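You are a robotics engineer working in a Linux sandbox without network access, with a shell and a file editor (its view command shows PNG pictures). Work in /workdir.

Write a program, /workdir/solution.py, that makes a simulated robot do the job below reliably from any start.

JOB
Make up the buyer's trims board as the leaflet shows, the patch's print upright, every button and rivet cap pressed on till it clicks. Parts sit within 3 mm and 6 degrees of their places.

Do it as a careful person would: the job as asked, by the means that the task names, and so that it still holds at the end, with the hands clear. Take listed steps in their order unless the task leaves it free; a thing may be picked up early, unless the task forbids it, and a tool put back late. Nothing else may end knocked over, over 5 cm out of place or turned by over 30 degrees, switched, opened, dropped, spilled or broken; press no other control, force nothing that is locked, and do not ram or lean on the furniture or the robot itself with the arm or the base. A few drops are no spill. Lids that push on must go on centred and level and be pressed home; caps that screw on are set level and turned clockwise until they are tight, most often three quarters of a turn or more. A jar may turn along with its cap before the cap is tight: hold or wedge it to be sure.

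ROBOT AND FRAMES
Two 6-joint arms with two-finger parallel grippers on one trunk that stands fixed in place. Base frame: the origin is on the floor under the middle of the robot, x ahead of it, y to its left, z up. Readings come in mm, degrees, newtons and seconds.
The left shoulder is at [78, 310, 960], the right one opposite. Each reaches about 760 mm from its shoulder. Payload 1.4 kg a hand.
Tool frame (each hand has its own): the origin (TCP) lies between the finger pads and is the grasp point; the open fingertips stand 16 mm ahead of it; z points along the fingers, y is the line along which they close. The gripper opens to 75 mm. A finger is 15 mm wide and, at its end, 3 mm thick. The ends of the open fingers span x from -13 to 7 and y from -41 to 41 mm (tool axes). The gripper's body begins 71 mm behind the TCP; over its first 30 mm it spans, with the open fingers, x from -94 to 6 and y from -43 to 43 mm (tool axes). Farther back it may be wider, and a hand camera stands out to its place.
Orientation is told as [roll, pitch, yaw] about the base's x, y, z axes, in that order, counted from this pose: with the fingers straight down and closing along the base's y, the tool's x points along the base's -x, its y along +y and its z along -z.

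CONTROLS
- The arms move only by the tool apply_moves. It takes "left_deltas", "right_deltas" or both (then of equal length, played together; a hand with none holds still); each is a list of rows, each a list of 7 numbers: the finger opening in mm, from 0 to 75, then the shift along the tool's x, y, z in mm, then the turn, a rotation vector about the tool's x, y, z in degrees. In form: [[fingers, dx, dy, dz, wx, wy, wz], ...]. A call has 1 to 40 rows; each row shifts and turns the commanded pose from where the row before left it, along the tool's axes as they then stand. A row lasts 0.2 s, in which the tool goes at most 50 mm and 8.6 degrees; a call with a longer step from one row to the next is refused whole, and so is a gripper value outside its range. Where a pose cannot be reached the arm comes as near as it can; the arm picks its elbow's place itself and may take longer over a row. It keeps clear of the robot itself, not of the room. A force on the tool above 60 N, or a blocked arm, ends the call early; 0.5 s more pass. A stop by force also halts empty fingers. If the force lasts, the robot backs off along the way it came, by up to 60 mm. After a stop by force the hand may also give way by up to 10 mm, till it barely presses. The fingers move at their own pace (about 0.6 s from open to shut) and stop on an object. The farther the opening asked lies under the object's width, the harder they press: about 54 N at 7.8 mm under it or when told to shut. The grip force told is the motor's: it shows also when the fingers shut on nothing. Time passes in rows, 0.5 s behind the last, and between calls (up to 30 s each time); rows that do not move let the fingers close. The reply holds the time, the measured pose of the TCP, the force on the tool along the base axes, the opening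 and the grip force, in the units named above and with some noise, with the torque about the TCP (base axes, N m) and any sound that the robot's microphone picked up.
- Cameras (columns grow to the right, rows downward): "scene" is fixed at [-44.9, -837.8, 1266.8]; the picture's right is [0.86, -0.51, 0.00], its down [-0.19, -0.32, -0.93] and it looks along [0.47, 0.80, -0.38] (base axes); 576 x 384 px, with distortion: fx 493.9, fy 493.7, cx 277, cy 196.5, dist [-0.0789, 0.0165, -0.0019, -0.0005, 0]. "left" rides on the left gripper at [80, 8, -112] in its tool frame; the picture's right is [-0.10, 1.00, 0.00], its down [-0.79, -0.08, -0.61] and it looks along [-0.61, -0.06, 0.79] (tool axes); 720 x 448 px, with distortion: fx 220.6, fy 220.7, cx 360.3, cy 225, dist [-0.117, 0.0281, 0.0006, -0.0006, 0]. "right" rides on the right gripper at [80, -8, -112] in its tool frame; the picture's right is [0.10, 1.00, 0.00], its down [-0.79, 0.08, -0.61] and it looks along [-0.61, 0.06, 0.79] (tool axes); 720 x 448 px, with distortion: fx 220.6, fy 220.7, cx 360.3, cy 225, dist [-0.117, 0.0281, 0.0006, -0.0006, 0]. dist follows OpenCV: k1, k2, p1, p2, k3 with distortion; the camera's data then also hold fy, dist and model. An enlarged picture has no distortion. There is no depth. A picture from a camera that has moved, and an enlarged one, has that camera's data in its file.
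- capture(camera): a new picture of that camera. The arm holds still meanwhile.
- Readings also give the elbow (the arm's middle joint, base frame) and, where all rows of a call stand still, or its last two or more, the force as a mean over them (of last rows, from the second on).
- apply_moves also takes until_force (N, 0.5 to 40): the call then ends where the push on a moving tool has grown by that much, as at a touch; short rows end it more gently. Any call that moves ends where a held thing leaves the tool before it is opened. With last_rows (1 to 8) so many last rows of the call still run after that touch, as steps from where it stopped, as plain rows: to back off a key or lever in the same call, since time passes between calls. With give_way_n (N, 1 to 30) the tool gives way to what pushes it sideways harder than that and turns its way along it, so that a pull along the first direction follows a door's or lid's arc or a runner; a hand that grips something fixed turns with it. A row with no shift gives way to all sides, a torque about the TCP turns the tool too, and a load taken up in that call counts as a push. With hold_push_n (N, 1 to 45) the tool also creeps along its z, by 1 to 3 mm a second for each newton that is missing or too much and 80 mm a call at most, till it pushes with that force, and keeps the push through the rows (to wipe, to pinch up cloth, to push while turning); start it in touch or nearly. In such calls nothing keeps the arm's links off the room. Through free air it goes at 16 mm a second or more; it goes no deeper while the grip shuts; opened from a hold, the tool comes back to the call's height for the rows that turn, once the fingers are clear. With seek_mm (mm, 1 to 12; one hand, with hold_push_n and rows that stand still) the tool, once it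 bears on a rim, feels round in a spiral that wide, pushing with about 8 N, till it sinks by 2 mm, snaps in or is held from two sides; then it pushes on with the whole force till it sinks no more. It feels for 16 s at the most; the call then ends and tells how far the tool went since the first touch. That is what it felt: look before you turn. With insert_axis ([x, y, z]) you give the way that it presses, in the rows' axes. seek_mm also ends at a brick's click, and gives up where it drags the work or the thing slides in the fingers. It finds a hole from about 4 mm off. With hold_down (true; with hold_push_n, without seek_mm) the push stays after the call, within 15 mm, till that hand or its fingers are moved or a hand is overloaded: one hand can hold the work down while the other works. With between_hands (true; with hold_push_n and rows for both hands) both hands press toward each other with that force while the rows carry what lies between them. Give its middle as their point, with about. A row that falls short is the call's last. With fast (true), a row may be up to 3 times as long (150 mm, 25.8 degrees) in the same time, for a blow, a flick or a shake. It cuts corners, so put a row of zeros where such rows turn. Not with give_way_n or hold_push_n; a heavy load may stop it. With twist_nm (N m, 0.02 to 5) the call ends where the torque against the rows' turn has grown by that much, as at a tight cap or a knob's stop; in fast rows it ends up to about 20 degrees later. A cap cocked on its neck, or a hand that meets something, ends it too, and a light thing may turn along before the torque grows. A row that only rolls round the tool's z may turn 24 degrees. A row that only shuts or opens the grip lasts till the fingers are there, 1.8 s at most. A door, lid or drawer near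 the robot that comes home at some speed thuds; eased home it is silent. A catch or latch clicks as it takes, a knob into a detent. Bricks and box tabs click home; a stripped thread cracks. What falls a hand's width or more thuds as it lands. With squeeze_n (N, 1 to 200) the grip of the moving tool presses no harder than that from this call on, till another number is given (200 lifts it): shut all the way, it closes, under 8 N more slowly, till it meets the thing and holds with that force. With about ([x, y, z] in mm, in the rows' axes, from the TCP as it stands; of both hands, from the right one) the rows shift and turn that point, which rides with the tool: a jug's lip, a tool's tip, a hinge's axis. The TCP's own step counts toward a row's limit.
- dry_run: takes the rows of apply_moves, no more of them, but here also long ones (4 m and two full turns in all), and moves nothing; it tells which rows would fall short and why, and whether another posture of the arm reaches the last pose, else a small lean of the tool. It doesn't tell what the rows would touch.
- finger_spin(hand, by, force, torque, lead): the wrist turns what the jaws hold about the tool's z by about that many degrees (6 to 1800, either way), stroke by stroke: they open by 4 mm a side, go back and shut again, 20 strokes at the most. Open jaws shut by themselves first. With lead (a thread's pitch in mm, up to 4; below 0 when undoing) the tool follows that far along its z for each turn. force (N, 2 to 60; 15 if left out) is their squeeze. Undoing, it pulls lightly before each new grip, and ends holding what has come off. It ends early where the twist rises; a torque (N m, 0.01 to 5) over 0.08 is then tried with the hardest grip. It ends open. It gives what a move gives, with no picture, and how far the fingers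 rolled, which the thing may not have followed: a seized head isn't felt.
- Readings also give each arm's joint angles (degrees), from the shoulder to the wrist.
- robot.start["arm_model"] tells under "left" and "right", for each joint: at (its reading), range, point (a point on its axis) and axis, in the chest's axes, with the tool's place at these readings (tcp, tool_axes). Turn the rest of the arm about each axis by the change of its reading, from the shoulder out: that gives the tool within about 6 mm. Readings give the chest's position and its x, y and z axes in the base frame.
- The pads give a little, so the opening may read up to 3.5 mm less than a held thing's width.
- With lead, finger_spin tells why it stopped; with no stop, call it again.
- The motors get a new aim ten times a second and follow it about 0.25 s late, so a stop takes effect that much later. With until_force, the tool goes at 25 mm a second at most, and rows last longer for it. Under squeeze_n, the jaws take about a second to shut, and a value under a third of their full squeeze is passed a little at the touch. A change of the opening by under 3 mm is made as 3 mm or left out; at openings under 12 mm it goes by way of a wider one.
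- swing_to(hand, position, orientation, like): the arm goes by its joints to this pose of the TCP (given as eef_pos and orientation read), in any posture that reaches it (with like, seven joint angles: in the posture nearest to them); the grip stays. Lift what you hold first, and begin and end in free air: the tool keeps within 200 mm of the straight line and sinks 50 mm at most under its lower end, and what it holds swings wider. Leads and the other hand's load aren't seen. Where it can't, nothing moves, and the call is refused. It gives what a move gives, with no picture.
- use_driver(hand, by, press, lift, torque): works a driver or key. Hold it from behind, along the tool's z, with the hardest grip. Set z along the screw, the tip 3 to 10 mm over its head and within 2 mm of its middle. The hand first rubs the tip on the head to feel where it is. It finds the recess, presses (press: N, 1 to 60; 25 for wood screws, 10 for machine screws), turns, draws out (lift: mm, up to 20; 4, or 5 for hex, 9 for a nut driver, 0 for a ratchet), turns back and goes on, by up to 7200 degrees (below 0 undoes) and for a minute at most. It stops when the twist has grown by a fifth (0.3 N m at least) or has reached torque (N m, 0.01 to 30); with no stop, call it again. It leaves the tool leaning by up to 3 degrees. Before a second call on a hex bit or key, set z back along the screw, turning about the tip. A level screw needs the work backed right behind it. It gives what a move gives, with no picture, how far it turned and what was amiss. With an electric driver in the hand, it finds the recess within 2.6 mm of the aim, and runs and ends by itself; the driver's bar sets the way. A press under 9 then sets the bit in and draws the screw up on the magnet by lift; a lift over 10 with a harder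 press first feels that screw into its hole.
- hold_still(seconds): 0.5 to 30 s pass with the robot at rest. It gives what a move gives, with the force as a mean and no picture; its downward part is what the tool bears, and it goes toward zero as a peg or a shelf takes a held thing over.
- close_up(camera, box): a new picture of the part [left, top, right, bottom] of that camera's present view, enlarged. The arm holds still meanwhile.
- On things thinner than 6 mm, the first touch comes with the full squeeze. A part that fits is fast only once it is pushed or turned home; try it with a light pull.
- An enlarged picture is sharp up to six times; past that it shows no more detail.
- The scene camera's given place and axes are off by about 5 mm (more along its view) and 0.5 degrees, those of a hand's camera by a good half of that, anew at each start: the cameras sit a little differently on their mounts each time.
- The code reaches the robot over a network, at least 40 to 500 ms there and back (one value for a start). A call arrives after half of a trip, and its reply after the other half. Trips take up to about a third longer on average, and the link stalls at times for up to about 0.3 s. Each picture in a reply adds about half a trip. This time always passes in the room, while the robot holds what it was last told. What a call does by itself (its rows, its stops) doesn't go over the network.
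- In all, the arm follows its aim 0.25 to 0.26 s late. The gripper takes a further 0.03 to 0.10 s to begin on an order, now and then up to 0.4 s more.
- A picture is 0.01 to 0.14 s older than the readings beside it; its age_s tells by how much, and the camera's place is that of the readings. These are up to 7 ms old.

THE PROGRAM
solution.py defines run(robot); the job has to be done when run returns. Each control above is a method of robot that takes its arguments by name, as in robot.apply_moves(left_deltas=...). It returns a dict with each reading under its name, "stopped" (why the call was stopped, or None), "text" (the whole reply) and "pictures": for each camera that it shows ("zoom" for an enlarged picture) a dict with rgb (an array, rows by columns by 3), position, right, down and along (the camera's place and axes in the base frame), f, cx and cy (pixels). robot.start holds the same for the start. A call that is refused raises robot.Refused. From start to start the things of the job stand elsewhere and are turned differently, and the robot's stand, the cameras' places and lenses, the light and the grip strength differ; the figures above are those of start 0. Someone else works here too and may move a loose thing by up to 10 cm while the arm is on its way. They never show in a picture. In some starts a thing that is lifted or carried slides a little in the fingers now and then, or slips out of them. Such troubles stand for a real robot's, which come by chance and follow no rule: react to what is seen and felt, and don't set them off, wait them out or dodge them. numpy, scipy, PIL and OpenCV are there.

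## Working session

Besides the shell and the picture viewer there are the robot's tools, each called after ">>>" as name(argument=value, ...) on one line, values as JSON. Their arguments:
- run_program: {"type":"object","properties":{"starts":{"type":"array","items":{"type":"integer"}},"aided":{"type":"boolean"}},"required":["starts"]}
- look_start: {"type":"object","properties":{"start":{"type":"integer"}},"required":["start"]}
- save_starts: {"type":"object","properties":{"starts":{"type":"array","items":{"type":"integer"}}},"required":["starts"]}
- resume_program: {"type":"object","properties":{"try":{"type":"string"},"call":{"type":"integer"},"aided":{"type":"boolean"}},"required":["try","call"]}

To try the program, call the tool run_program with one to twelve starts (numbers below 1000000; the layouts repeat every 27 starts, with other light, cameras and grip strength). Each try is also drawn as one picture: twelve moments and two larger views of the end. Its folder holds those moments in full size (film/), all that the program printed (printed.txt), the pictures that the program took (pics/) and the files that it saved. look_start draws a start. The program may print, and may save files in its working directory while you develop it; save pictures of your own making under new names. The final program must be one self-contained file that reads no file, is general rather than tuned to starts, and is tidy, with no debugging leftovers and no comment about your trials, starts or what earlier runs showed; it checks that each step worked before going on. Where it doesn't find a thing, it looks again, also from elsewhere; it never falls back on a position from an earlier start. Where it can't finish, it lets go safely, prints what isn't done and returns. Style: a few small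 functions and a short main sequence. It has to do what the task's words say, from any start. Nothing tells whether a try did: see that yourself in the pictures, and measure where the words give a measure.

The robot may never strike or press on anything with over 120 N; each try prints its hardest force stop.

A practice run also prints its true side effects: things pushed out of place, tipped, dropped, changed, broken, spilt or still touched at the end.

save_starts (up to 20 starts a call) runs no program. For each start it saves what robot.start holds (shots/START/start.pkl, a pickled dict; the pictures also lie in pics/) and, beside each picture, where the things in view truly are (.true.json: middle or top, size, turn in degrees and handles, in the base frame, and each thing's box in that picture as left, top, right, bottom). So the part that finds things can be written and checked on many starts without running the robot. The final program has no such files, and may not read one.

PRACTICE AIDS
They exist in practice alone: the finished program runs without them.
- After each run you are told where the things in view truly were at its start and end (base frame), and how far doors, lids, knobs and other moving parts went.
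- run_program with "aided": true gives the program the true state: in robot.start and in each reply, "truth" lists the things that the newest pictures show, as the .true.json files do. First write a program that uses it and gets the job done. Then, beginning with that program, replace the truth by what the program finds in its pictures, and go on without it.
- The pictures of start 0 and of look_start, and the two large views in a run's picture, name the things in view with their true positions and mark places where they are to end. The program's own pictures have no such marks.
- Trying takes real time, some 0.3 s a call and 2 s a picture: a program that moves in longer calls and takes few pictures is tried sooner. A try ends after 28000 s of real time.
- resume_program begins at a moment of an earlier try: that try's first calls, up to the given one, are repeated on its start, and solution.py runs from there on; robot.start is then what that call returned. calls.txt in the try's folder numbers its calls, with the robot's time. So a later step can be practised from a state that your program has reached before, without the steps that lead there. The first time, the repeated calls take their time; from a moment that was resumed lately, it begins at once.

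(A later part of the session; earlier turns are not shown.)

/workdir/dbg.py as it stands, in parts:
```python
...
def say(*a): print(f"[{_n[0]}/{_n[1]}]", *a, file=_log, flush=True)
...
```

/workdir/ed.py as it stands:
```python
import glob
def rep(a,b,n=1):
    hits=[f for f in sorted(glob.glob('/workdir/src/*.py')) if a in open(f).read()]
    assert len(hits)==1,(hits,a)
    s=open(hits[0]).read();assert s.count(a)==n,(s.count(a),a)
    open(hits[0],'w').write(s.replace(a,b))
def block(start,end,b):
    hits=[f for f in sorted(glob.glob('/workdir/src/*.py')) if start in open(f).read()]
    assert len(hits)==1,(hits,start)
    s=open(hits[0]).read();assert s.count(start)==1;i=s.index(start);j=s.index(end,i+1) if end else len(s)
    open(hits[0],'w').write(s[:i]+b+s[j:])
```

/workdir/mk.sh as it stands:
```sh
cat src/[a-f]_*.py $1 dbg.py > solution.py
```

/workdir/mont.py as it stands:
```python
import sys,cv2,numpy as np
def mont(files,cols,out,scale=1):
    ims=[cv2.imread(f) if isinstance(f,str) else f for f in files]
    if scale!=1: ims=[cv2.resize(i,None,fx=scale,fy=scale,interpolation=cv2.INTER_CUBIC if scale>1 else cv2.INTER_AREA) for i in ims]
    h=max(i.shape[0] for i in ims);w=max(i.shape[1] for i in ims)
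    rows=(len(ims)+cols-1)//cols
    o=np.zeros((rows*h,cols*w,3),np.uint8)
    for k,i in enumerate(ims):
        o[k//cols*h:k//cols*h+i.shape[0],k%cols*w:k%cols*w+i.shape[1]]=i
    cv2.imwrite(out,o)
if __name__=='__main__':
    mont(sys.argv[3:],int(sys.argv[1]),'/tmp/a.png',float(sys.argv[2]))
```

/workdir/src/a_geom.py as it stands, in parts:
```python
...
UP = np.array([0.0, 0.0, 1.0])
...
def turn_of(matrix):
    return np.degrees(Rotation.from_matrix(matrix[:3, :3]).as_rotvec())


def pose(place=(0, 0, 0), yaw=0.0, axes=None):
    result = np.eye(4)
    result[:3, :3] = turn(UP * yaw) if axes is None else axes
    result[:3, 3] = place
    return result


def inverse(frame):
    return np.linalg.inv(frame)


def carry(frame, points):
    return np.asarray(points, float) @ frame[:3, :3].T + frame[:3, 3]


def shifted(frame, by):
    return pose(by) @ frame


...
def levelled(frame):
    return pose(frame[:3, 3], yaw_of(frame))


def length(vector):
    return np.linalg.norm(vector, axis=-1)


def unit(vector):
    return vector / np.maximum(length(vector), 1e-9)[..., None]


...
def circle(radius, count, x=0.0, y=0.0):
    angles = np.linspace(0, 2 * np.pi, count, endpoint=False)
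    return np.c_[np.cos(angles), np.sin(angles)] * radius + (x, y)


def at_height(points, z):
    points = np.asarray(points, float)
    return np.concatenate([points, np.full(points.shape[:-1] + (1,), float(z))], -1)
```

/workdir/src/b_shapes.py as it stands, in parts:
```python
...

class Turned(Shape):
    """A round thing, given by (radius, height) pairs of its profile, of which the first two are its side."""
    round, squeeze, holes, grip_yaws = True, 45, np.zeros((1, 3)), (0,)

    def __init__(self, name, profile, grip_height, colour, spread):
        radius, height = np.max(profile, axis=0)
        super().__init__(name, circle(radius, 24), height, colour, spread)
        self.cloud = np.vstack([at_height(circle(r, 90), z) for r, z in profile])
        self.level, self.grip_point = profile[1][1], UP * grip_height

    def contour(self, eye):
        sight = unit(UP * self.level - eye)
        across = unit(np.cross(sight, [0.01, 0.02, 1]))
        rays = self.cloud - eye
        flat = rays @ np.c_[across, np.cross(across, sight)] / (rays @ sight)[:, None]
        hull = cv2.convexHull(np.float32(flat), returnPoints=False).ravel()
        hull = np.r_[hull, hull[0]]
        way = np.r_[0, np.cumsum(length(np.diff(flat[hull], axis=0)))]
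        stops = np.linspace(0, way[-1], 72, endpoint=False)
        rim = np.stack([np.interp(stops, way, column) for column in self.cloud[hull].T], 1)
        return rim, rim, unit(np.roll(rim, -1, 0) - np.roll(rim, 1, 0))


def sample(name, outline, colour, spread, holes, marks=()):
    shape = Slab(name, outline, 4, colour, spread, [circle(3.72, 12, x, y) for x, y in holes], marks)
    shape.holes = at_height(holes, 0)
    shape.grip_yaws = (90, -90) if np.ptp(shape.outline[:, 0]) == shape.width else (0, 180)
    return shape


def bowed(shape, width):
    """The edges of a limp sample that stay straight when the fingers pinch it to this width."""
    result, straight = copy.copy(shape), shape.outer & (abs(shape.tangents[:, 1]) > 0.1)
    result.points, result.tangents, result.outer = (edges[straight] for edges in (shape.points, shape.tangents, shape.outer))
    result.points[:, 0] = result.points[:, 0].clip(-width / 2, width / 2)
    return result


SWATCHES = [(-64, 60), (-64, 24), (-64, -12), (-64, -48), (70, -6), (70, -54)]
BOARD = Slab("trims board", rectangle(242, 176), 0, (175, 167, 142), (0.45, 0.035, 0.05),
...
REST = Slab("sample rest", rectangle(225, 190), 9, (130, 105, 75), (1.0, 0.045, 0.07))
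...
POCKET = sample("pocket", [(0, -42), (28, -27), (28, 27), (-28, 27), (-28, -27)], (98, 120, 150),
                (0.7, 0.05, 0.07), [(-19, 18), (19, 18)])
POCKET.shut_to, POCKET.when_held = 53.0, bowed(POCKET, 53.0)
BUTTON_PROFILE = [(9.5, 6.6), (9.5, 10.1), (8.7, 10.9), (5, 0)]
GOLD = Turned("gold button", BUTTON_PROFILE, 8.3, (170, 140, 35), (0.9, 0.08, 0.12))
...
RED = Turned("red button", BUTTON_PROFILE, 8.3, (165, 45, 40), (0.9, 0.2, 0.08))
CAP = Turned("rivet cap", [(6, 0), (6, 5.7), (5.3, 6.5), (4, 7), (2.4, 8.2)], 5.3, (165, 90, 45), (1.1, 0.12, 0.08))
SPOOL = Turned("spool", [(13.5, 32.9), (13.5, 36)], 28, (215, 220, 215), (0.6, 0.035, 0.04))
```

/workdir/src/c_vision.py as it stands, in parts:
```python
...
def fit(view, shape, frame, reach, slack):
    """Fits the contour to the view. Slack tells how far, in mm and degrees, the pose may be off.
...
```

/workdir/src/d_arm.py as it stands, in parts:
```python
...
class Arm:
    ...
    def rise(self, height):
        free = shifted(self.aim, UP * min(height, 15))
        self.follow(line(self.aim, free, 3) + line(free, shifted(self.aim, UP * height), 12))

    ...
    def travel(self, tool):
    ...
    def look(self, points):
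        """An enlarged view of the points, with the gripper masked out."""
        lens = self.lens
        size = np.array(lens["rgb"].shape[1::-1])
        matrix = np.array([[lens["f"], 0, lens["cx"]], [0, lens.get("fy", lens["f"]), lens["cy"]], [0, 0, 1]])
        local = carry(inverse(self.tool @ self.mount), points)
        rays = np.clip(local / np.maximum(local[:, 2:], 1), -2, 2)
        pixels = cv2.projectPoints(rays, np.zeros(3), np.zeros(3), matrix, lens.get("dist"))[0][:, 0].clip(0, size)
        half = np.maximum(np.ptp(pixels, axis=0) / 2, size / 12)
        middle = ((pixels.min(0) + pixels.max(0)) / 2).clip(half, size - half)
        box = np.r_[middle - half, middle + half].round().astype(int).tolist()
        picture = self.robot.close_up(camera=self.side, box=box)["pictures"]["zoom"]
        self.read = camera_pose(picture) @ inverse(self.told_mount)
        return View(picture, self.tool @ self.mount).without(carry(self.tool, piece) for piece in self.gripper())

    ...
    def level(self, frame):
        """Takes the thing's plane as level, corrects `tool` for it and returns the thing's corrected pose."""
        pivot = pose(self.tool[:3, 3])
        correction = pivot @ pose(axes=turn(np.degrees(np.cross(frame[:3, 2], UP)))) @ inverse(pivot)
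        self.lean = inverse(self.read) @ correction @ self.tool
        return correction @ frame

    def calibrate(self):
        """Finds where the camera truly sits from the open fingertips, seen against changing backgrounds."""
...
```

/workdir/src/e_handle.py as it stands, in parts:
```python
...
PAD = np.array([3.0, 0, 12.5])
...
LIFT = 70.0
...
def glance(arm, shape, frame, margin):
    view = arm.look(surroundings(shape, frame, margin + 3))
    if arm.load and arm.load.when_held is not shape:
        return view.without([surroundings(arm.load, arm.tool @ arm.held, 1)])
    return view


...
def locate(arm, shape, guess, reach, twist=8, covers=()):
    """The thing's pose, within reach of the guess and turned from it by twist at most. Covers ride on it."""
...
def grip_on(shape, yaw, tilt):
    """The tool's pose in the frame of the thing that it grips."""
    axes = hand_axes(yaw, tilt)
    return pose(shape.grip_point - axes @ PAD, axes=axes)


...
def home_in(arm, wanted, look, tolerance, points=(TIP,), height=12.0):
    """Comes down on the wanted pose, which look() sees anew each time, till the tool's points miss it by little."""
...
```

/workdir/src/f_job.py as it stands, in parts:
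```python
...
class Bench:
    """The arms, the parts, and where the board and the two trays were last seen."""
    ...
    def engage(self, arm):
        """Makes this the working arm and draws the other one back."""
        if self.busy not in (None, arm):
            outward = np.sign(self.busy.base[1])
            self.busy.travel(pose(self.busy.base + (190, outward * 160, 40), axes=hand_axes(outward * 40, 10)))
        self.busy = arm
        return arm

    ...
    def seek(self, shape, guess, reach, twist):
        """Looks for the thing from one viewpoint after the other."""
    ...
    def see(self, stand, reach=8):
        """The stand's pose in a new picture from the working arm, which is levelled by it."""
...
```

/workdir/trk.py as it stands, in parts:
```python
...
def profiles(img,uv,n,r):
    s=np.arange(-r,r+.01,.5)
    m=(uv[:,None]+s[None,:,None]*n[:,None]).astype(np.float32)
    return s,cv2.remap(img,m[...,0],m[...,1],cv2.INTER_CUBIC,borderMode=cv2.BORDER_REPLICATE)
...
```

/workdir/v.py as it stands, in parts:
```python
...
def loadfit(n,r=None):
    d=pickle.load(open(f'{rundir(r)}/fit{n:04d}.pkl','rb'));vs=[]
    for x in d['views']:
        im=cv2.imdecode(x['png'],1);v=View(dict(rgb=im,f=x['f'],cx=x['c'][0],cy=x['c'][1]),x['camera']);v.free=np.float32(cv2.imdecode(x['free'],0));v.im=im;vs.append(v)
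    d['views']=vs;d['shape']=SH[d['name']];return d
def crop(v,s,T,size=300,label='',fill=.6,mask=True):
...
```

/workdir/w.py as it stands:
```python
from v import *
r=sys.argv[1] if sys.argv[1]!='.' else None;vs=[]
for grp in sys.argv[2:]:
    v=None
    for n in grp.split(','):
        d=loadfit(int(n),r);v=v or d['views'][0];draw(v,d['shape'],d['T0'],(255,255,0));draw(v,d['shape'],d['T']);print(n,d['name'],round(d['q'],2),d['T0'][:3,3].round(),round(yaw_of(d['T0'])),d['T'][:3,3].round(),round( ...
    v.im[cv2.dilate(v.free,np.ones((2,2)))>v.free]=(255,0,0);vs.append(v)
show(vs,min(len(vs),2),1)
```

View /tmp/a.png

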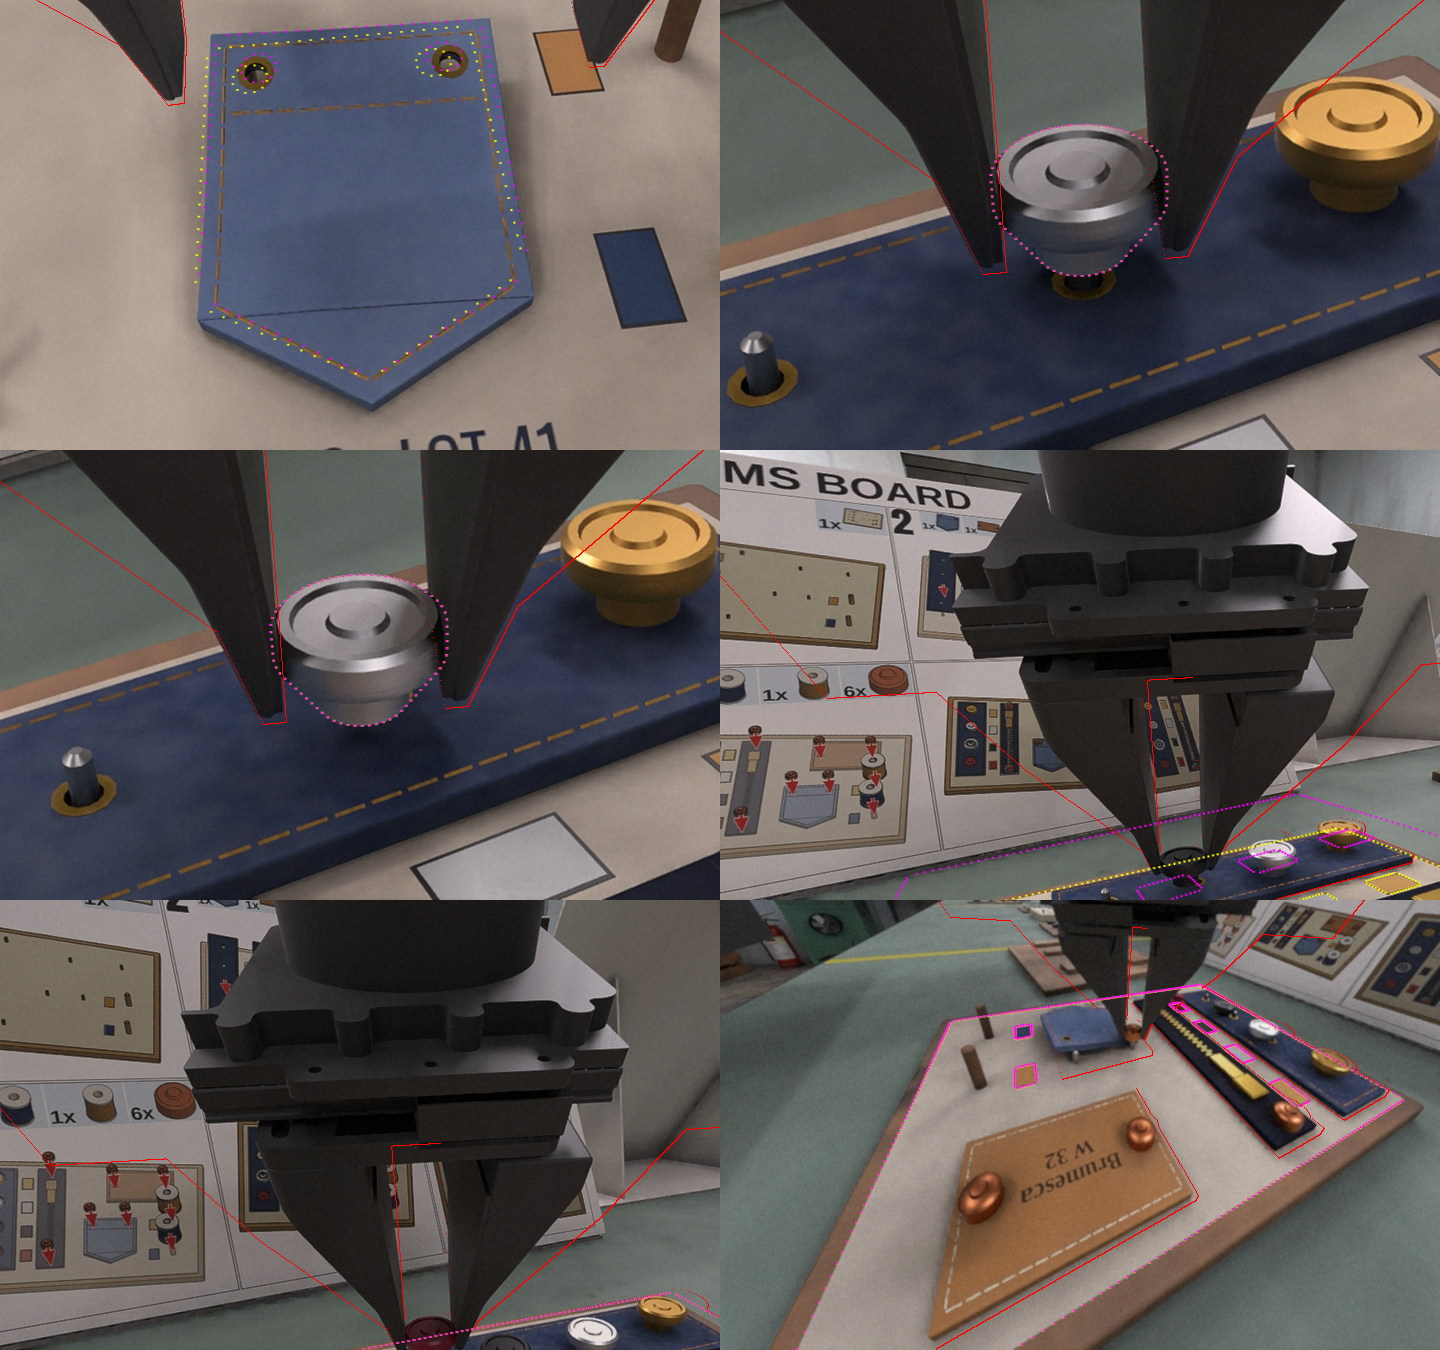

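```bash
cd /workdir && ls runs/031_start7/pics | tail -32 | head -8; python3 w.py 031_start7 350 66 69 56 306 311
```

```text
907_zoom.json
907_zoom.png
910_zoom.json
910_zoom.png
911_zoom.json
911_zoom.png
915_zoom.json
915_zoom.png
350 sample rest 0.97 [486. 388. 729.] -83 [493. 375. 733.] -84 0.9
66 patch 0.77 [354.  35. 753.] -108 [354.  35. 753.] -108 0.5
69 patch 0.76 [354.  37. 753.] -108 [354.  37. 752.] -108 0.1
56 pocket 0.77 [289.  86. 741.] -106 [283.  88. 748.] -106 10.8
306 spool 0.3 [275.  16. 813.] 56 [274.  15. 813.] 56 1.1
311 spool 0.44 [282.  29. 766.] 56 [281.  29. 766.] 56 2.9
```

View /tmp/a.png

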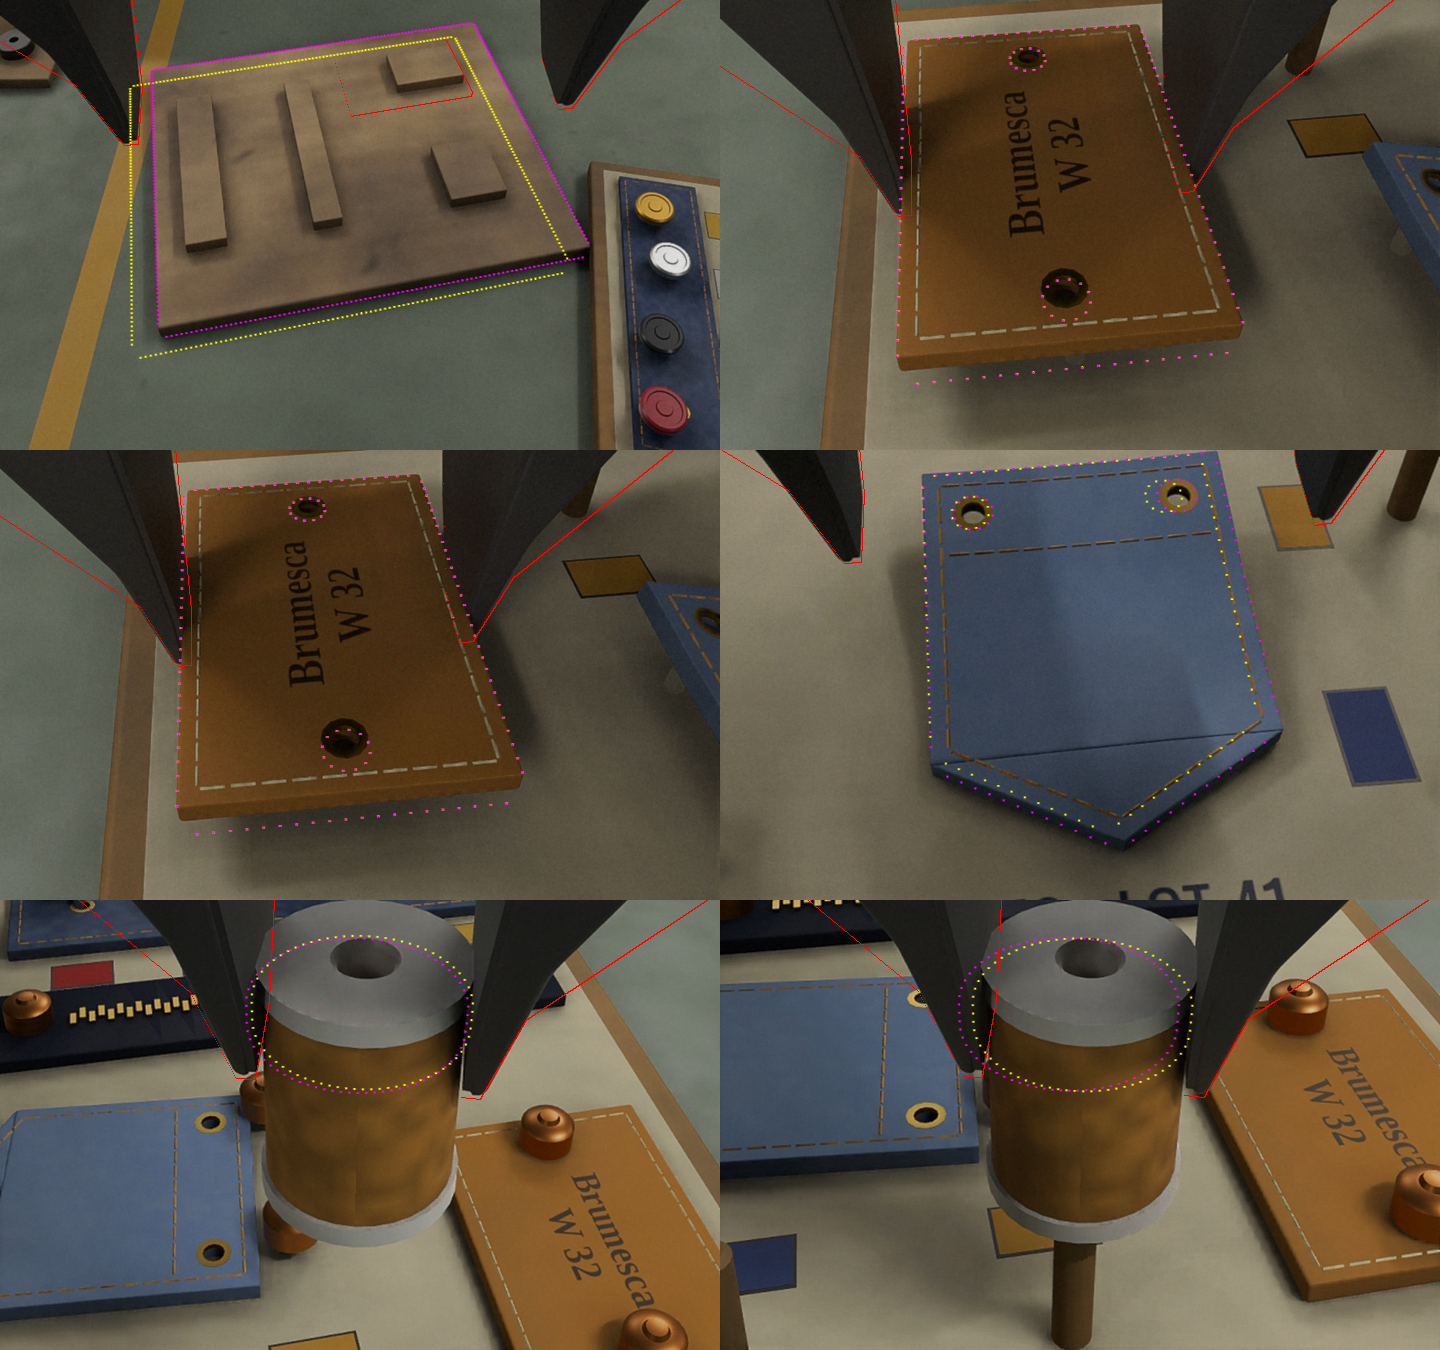

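```bash
cd /workdir
python3 v.py 031_start7 360 60 61 62 304 305 306 48 49 53 342
```

```text
(no output)
```

View /tmp/a.png

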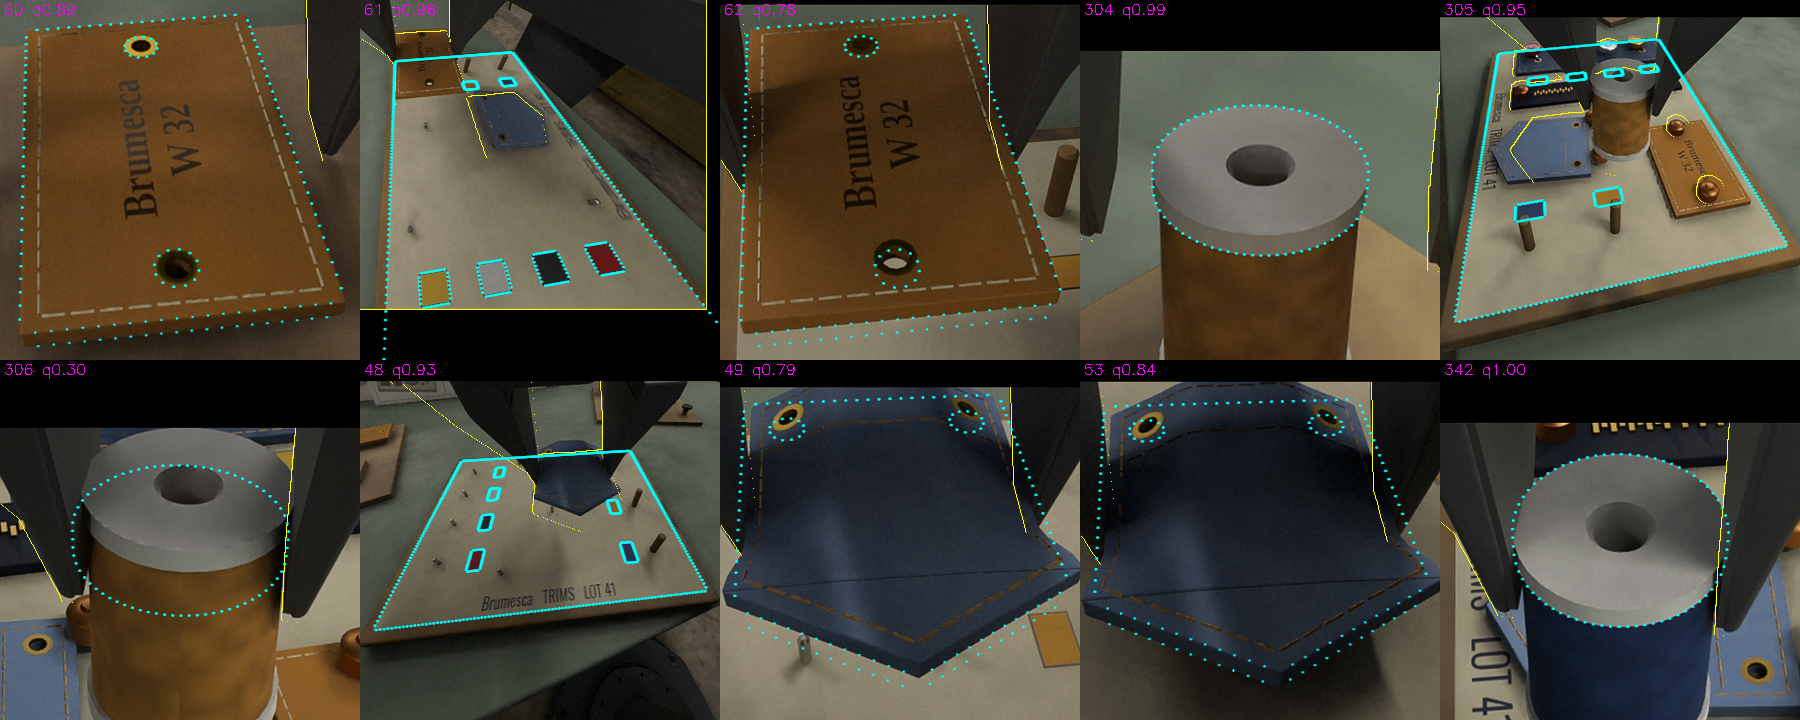

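```bash
cd /workdir && python3 - <<'E'
from ed import *
rep("rays = np.clip(local / np.maximum(local[:, 2:], 1), -2, 2)","rays = at_height(np.clip(local[:, :2] / np.maximum(local[:, 2:], 1), -2, 2), 1)")
E
cat > mainP.py <<'E'

def run(robot):
    bench = Bench(robot)
    arm = bench.engage(bench.arms[0]); arm.calibrate()
    bench.places[REST] = bench.seek(REST, pose((470, 380, 740), -90), 100, 30)
    part = bench.parts[0]
    frame = levelled(bench.see(REST)) @ part.slot
    for yaw, y, opening, steps in ((90, -27, 72, (59, 55, 52)), (90, -20, 72, (59, 55, 52)), (90, 5, 72, (59, 55)), (0, -7.5, 75, (71, 68, 65))):
        POCKET.grip_point = np.array([0, y, 2.0]); POCKET.width = 56 if yaw else 69
        grip = grip_on(POCKET, yaw, 10 if yaw else 0)
        arm.grip(75)
        arm.travel(shifted(frame @ grip, UP * LIFT))
        frame = arm.level(locate(arm, POCKET, frame, 35, 15))
        def look(height):
            nonlocal frame
            frame = arm.level(locate(arm, POCKET, frame, 8))
            return shifted(frame @ grip, UP * height)
        tips = [PAD + (0, side * 28, 0) for side in (-1, 1)]
        above = home_in(arm, shifted(frame @ grip, UP * 11), lambda: look(11), 2, tips)
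        home_in(arm, shifted(above, -UP * 11), lambda: look(0), (1.2, 2.2, 1.2), tips, 21)
        for s in steps:
            arm.grip(s, 25)
            say('grip', yaw, y, s, arm.width, robot.hold_still(seconds=0.5)['left_grip_force'])
            fit(glance(arm, POCKET, frame, 8), POCKET, frame, 1, (0.01,) * 6)
        arm.grip(POCKET.width + 2); arm.grip(75)
        arm.rise(60)
E
sh mk.sh mainP.py; cat > t9.py <<'E'
from v import *
out=[]
for n in (60,62,66):
    d=loadfit(n,'031_start7');v=d['views'][0];s=d['shape']
    for r,sl in ((3,(5,)*6),(6,(5,)*6),(6,(15,)*6)):
        t=time.time();T,q=fit(v,s,d['T0'],r,sl);print(n,r,round(q,2),(inverse(d['T0'])@T)[:3,3],turn_of(inverse(d['T0'])@T),round(time.time()-t,2))
    out.append(crop(v,s,T,600))
mont(out,3,'/tmp/a.png')
E
python3 t9.py
```

```text
60 3 0.9 [ 0.11 -0.08 -0.02] [0.05 0.02 0.02] 0.02
60 6 0.9 [ 0.12 -0.08 -0.03] [0.04 0.01 0.01] 0.02
60 6 0.9 [ 0.11 -0.08 -0.02] [0.04 0.02 0.02] 0.02
62 3 0.78 [-1.57  0.3   4.01] [ 0.54 -1.37  0.54] 0.02
62 6 0.78 [-1.57  0.3   4.01] [ 0.54 -1.37  0.53] 0.02
62 6 0.78 [-1.59  0.31  4.02] [ 0.55 -1.36  0.54] 0.02
66 3 0.76 [-0.04  0.05  0.  ] [-0.09 -0.04  0.  ] 0.02
66 6 0.97 [ 1.98 -0.15 -0.74] [-0.62  1.25 -0.44] 0.02
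66 6 0.97 [ 2.01 -0.15 -0.74] [-0.67  1.26 -0.44] 0.02
```

View /tmp/a.png

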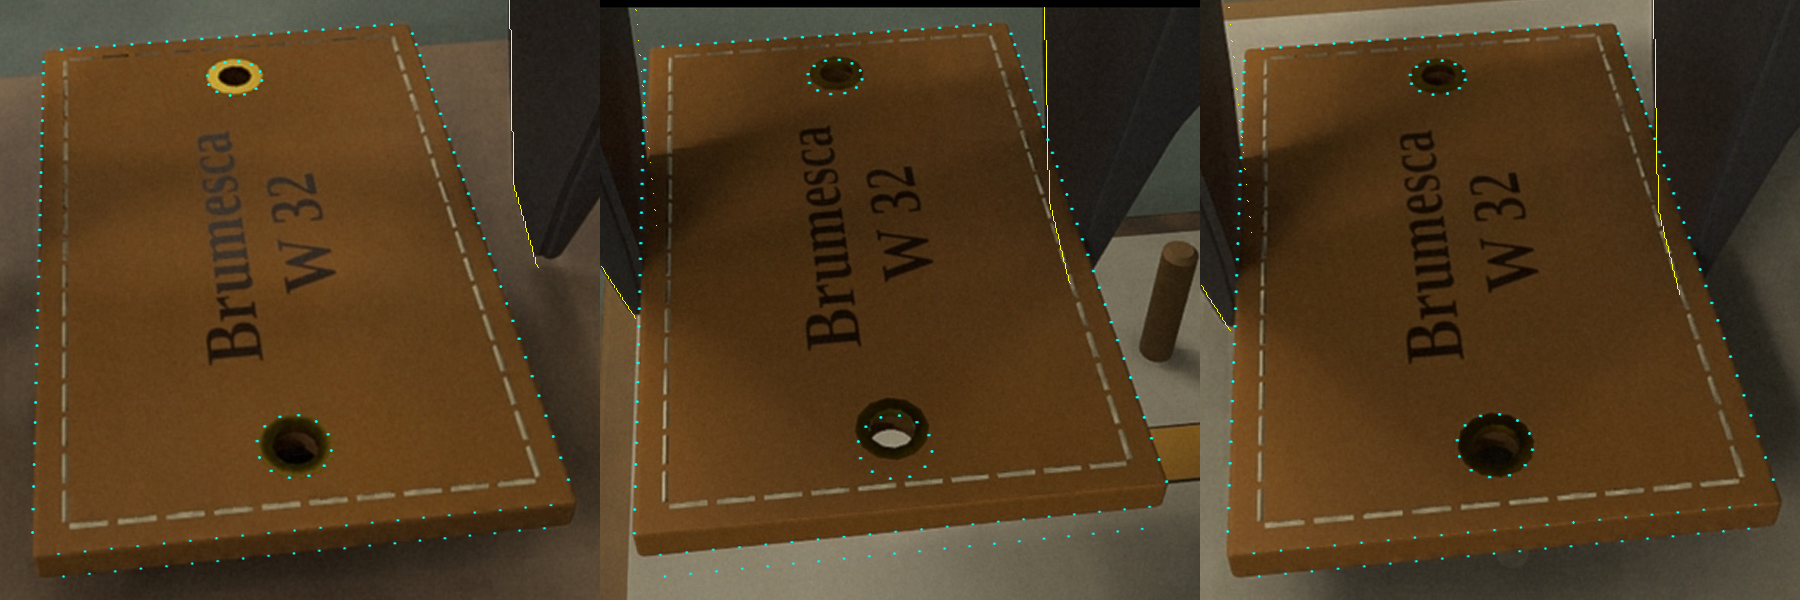

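>>> run_program(starts=[19])

```text
start 19: the program ran to its end; ended at 132 s after 101 calls; force stops 0; side effects: none; picture: runs/032_start19/film.png
truly, at the start (base frame, mm): trims board middle [346.0, 136.0, 764.0], turned 170.0 degrees; button fly sample middle [474.0, 463.0, 764.0], turned -90.0 degrees; zip sample middle [474.0, 398.0, 766.0], turned -90.0 degrees; waistband patch middle [527.0, 314.0, 764.0], turned -90.0 degrees; pocket sample middle [432.0, 313.0, 763.0], turned -90.0 degrees; sample spool middle [519.0, -180.0, 772.0], turned -127.0 degrees; sample spool middle [429.0, -300.0, 772.0], turned -127.0 degrees; fly button middle [371.0, -194.0, 767.0], turned -127.0 degrees; fly button middle [430.0, -114.0, 767.0], turned -127.0 degrees; fly button middle [341.0, -234.0, 767.0], turned -127.0 degrees; fly button middle [400.0, -154.0, 767.0], turned -127.0 degrees; rivet cap middle [474.0, -147.0, 766.0], turned -127.0 degrees; rivet cap middle [445.0, -187.0, 766.0], turned -127.0 degrees; rivet cap middle [415.0, -227.0, 766.0], turned -127.0 degrees; rivet cap middle [385.0, -267.0, 766.0], turned -127.0 degrees; rivet cap middle [489.0, -220.0, 766.0], turned -127.0 degrees
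truly, at the end (base frame, mm): trims board middle [346.0, 136.0, 764.0], turned 170.0 degrees; button fly sample middle [474.0, 463.0, 764.0], turned -90.0 degrees; zip sample middle [474.0, 398.0, 766.0], turned -90.0 degrees; waistband patch middle [527.0, 314.0, 764.0], turned -90.0 degrees; pocket sample middle [425.0, 318.0, 763.0], turned -93.0 degrees; sample spool middle [519.0, -180.0, 772.0], turned -127.0 degrees; sample spool middle [429.0, -300.0, 772.0], turned -127.0 degrees; fly button middle [371.0, -194.0, 767.0], turned -127.0 degrees; fly button middle [430.0, -114.0, 767.0], turned -127.0 degrees; fly button middle [341.0, -234.0, 767.0], turned -127.0 degrees; fly button middle [400.0, -154.0, 767.0], turned -127.0 degrees; rivet cap middle [474.0, -147.0, 766.0], turned -127.0 degrees; rivet cap middle [445.0, -187.0, 766.0], turned -127.0 degrees; rivet cap middle [415.0, -227.0, 766.0], turned -127.0 degrees; rivet cap middle [385.0, -267.0, 766.0], turned -127.0 degrees; rivet cap middle [489.0, -220.0, 766.0], turned -127.0 degrees
```

```bash
cd /workdir && grep grip runs/032_start19/log.txt; python3 v.py 032_start19 360 $(grep grip runs/032_start19/log.txt | sed 's/^\[\([0-9]*\).*/\1/' | awk '{print $1+1}')
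```

```text
[6/32] grip 90 -27 59 58.9 0.1
[7/35] grip 90 -27 55 55.1 0.1
[8/38] grip 90 -27 52 51.3 0.1
[12/52] grip 90 -20 59 58.9 0.1
[13/55] grip 90 -20 55 54.7 0.7
[14/58] grip 90 -20 52 50.9 0.5
[18/72] grip 90 5 59 58.9 0.1
[19/75] grip 90 5 55 55.1 0.8
[24/91] grip 0 -7.5 71 71.1 0.0
[25/94] grip 0 -7.5 68 68.0 0.6
[26/97] grip 0 -7.5 65 64.2 0.8
```

View /tmp/a.png

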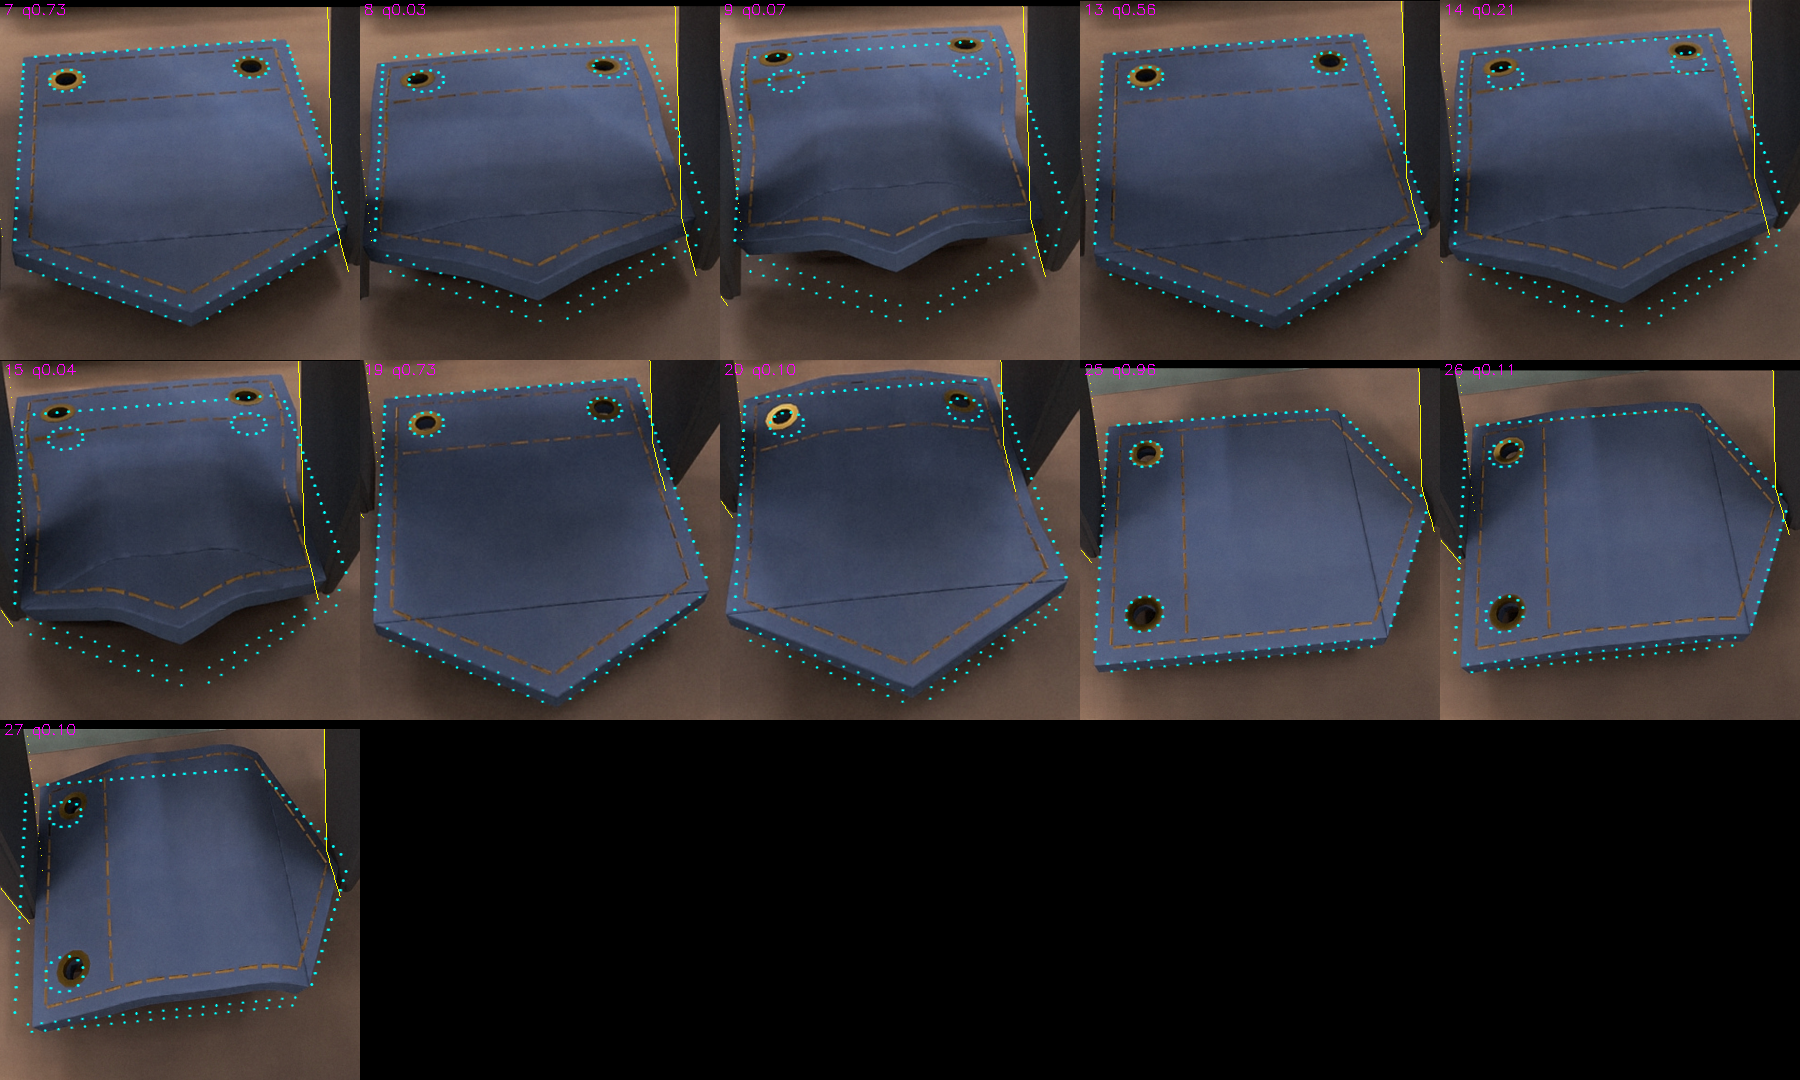

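```bash
cd /workdir && cat > t9.py <<'E'
from v import *
d=loadfit(350,'031_start7');v=d['views'][0];C=inverse(d['T'])@v.camera
for u in [(431,147), (482,142), (506,191), (448,199),(284,83),(303,81),(342,219),(316,222)]:
    r=C[:3,:3]@np.r_[np.array([719,447])-u-v.middle,v.focal];print((C[:3,3]+r*(17-C[2,3])/r[2]))
E
python3 t9.py; grep -n "grip\|left_eef_pos" runs/031_start7/calls.txt | head -3; sed -n 166,172p runs/031_start7/calls.txt | cut -c1-200
```

```text
[ 47.89 -18.97  17.  ]
[ 77.94 -21.61  17.  ]
[ 78.95 -58.38  17.  ]
[ 46.35 -56.9   17.  ]
[-28.01  52.67  17.  ]
[-15.88  51.84  17.  ]
[-12.77 -57.68  17.  ]
[-26.71 -56.67  17.  ]
166 201.6 s close_up
167 206.7 s apply_moves
168 206.8 s close_up
169 208.8 s apply_moves
170 211.6 s apply_moves
171 212.9 s swing_to
172 213.6 s apply_moves
```

```bash
cd /workdir && python3 - <<'E'
from ed import *
block('class Turned(','def sample(','''class Turned(Shape):
    """A round thing, given from the top down by convex profiles of (radius, height) pairs."""
    round, squeeze, holes, grip_yaws = True, 45, np.zeros((1, 3)), (0,)

    def __init__(self, name, profiles, grip_height, colour, spread):
        radius, height = np.max(profiles[0], axis=0)
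        super().__init__(name, circle(radius, 24), height, colour, spread)
        self.bodies = [np.vstack([at_height(circle(r, 90), z) for r, z in profile]) for profile in profiles]
        self.cloud, self.level, self.grip_point = self.bodies[0], profiles[0][1][1], UP * grip_height

    def contour(self, eye):
        def flattened(points):
            return np.float32((points - eye) @ np.c_[across, np.cross(across, sight)] / ((points - eye) @ sight)[:, None])

        sight = unit(UP * self.level - eye)
        across = unit(np.cross(sight, [0.01, 0.02, 1]))
        nearer, edges = [], []
        for body in self.bodies:
            hull = body[cv2.convexHull(flattened(body), returnPoints=False).ravel()]
            hull = np.vstack([hull, hull[:1]])
            way = np.r_[0, np.cumsum(length(np.diff(flattened(hull), axis=0)))]
            stops = np.linspace(0, way[-1], 72, endpoint=False)
            rim = np.stack([np.interp(stops, way, column) for column in hull.T], 1)
            seen = [all(cv2.pointPolygonTest(other, point.tolist(), False) < 0 for other in nearer) for point in flattened(rim)]
            edges.append(np.c_[rim, unit(np.roll(rim, -1, 0) - np.roll(rim, 1, 0))][seen])
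            nearer.append(flattened(hull))
        edges = np.vstack(edges)
        return edges[:, :3], edges[:, :3], edges[:, 3:]


''')
rep("BUTTON_PROFILE = [(9.5, 6.6), (9.5, 10.1), (8.7, 10.9), (5, 0)]","BUTTON_PROFILE = [[(9.5, 6.6), (9.5, 10.1), (8.7, 10.9), (5, 0)]]")
rep("[(6, 0), (6, 5.7), (5.3, 6.5), (4, 7), (2.4, 8.2)]","[[(6, 0), (6, 5.7), (5.3, 6.5), (4, 7), (2.4, 8.2)]]")
rep('''[(13.5, 32.9), (13.5, 36)], 28, ''','''[[(13.5, 32.9), (13.5, 36)], [(12.5, 3), (12.5, 33)], [(13.5, 0), (13.5, 3)]], 28,
               ''')
block('def bowed(','SWATCHES =','''def pinched(shape, width, bow):
    """The shape of a limp sample that arches up between the fingers, of its half that they pinch."""
    result, kept = copy.copy(shape), shape.points[:, 1] > -10
    result.points, result.tangents, result.outer = (edges[kept] for edges in (shape.points, shape.tangents, shape.outer))
    result.points[:, 2] += np.interp(abs(result.points[:, 0]), (width / 6, width / 2), (bow, 0))
    result.points[:, 0] *= width / shape.width
    return result


''')
rep("POCKET.shut_to, POCKET.when_held = 53.0, bowed(POCKET, 53.0)","POCKET.grip_point, POCKET.shut_to, POCKET.when_held = np.array([0, 6, 2.0]), 55.0, pinched(POCKET, 55.0, 3.8)")
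E
cat > t9.py <<'E'
from v import *
out=[]
for r,n,w,b in (('032_start19',20,55,3.8),('032_start19',20,56,3.8),('032_start19',20,56.5,3.3),('031_start7',49,52,8.4),('031_start7',49,55.5,8.4),('031_start19',68,55.5,8.4)):
    d=loadfit(n,r);v=d['views'][0];s=pinched(POCKET,w,b)
    for sl in ((5,)*6,(5,5,5,.3,.3,5)):
        T,q=fit(v,s,d['T0'],3,sl);T,q=fit(v,s,T,3,sl);E=inverse(d['T0'])@T;print(n,w,b,round(q,2),(carry(E,POCKET.holes)-POCKET.holes).ravel(),turn_of(E))
    out.append(crop(v,s,T,450))
for r,n in (('031_start7',306),('031_start7',342),('031_start7',347),('031_start19',324),('031_start19',336),('031_start19',342)):
    d=loadfit(n,r);v=d['views'][0];s=SPOOL
    for sl in ((5,5,5,.01,.01,.01),(5,5,5,5,5,.01)):
        T,q=fit(v,s,d['T0'],8,sl);E=inverse(d['T0'])@T;print(n,round(q,2),E[:3,3],turn_of(E),(inverse(d['T0'])@d['T'])[:3,3])
    out.append(crop(v,s,T,450,fill=.9))
mont(out,4,'/tmp/a.png')
E
python3 t9.py
```

```text
20 55 3.8 0.82 [-1.    0.43  0.27 -1.    0.54  0.38] [ 0.6  -0.16  0.17]
20 55 3.8 0.82 [-1.02  0.31  0.38 -1.02  0.49  0.39] [ 0.06 -0.01  0.28]
20 56 3.8 0.81 [-0.91  2.01 -1.21 -0.91  2.23 -1.2 ] [ 1.55 -0.01  0.34]
20 56 3.8 0.8 [-0.89  1.85 -1.18 -0.89  2.21 -1.22] [0.05 0.06 0.53]
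20 56.5 3.3 0.67 [-0.92  2.74 -1.5  -0.93  3.15 -1.76] [2.88 0.41 0.62]
20 56.5 3.3 0.56 [-0.8   3.2  -2.26 -0.8   3.52 -2.29] [0.02 0.05 0.49]
49 52 8.4 0.42 [ 1.95 -1.47  0.41  1.83 -0.86 -2.53] [-17.48   4.26   1.59]
49 52 8.4 0.74 [-0.48  4.18  2.66 -0.49  3.24  2.67] [ 0.01 -0.02 -1.42]
49 55.5 8.4 0.69 [ 0.15  6.28  0.23 -0.02  8.5  -2.57] [-0.18  4.22  3.37]
49 55.5 8.4 0.65 [ 0.19 11.67 -3.72  0.16 10.19 -3.73] [-0.02  0.02 -2.24]
68 55.5 8.4 0.68 [ 0.31  3.98 -2.39  0.18  6.96 -3.44] [1.84 1.66 4.48]
68 55.5 8.4 0.57 [ 0.3   4.9  -3.36  0.25  6.87 -3.37] [0.01 0.02 2.96]
306 0.83 [ 1.83 -0.26  4.53] [-0. -0. -0.] [-0.63  0.55 -0.06]
306 0.87 [ 1.97 -0.44  4.48] [-0.57 -0.14 -0.01] [-0.63  0.55 -0.06]
342 0.83 [ 0.47 -0.18  1.85] [-0.  0. -0.] [ 0.64 -0.11  1.69]
342 0.83 [ 0.48 -0.3   1.8 ] [-0.31  0.08 -0.  ] [ 0.64 -0.11  1.69]
347 0.83 [ 0.09 -0.04 -0.12] [ 0.  0. -0.] [ 0.13 -0.06 -0.15]
347 0.81 [ 0.1  -0.01 -0.13] [ 0.07  0.   -0.  ] [ 0.13 -0.06 -0.15]
324 0.95 [ 0.62 -0.09  3.11] [ 0. -0. -0.] [ 0.46 -0.13  3.21]
324 0.95 [ 0.64 -0.07  3.15] [ 0.09 -0.14 -0.  ] [ 0.46 -0.13  3.21]
336 0.87 [-0.45 -0.14  0.25] [-0. -0. -0.] [-0.92 -0.13  0.47]
336 0.87 [-0.43 -0.15  0.3 ] [-0.05 -0.23 -0.  ] [-0.92 -0.13  0.47]
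342 0.72 [0.3  0.45 0.24] [ 0. -0.  0.] [0.24 0.33 0.15]
342 0.75 [0.31 0.36 0.19] [-0.02 -0.08 -0.  ] [0.24 0.33 0.15]
```

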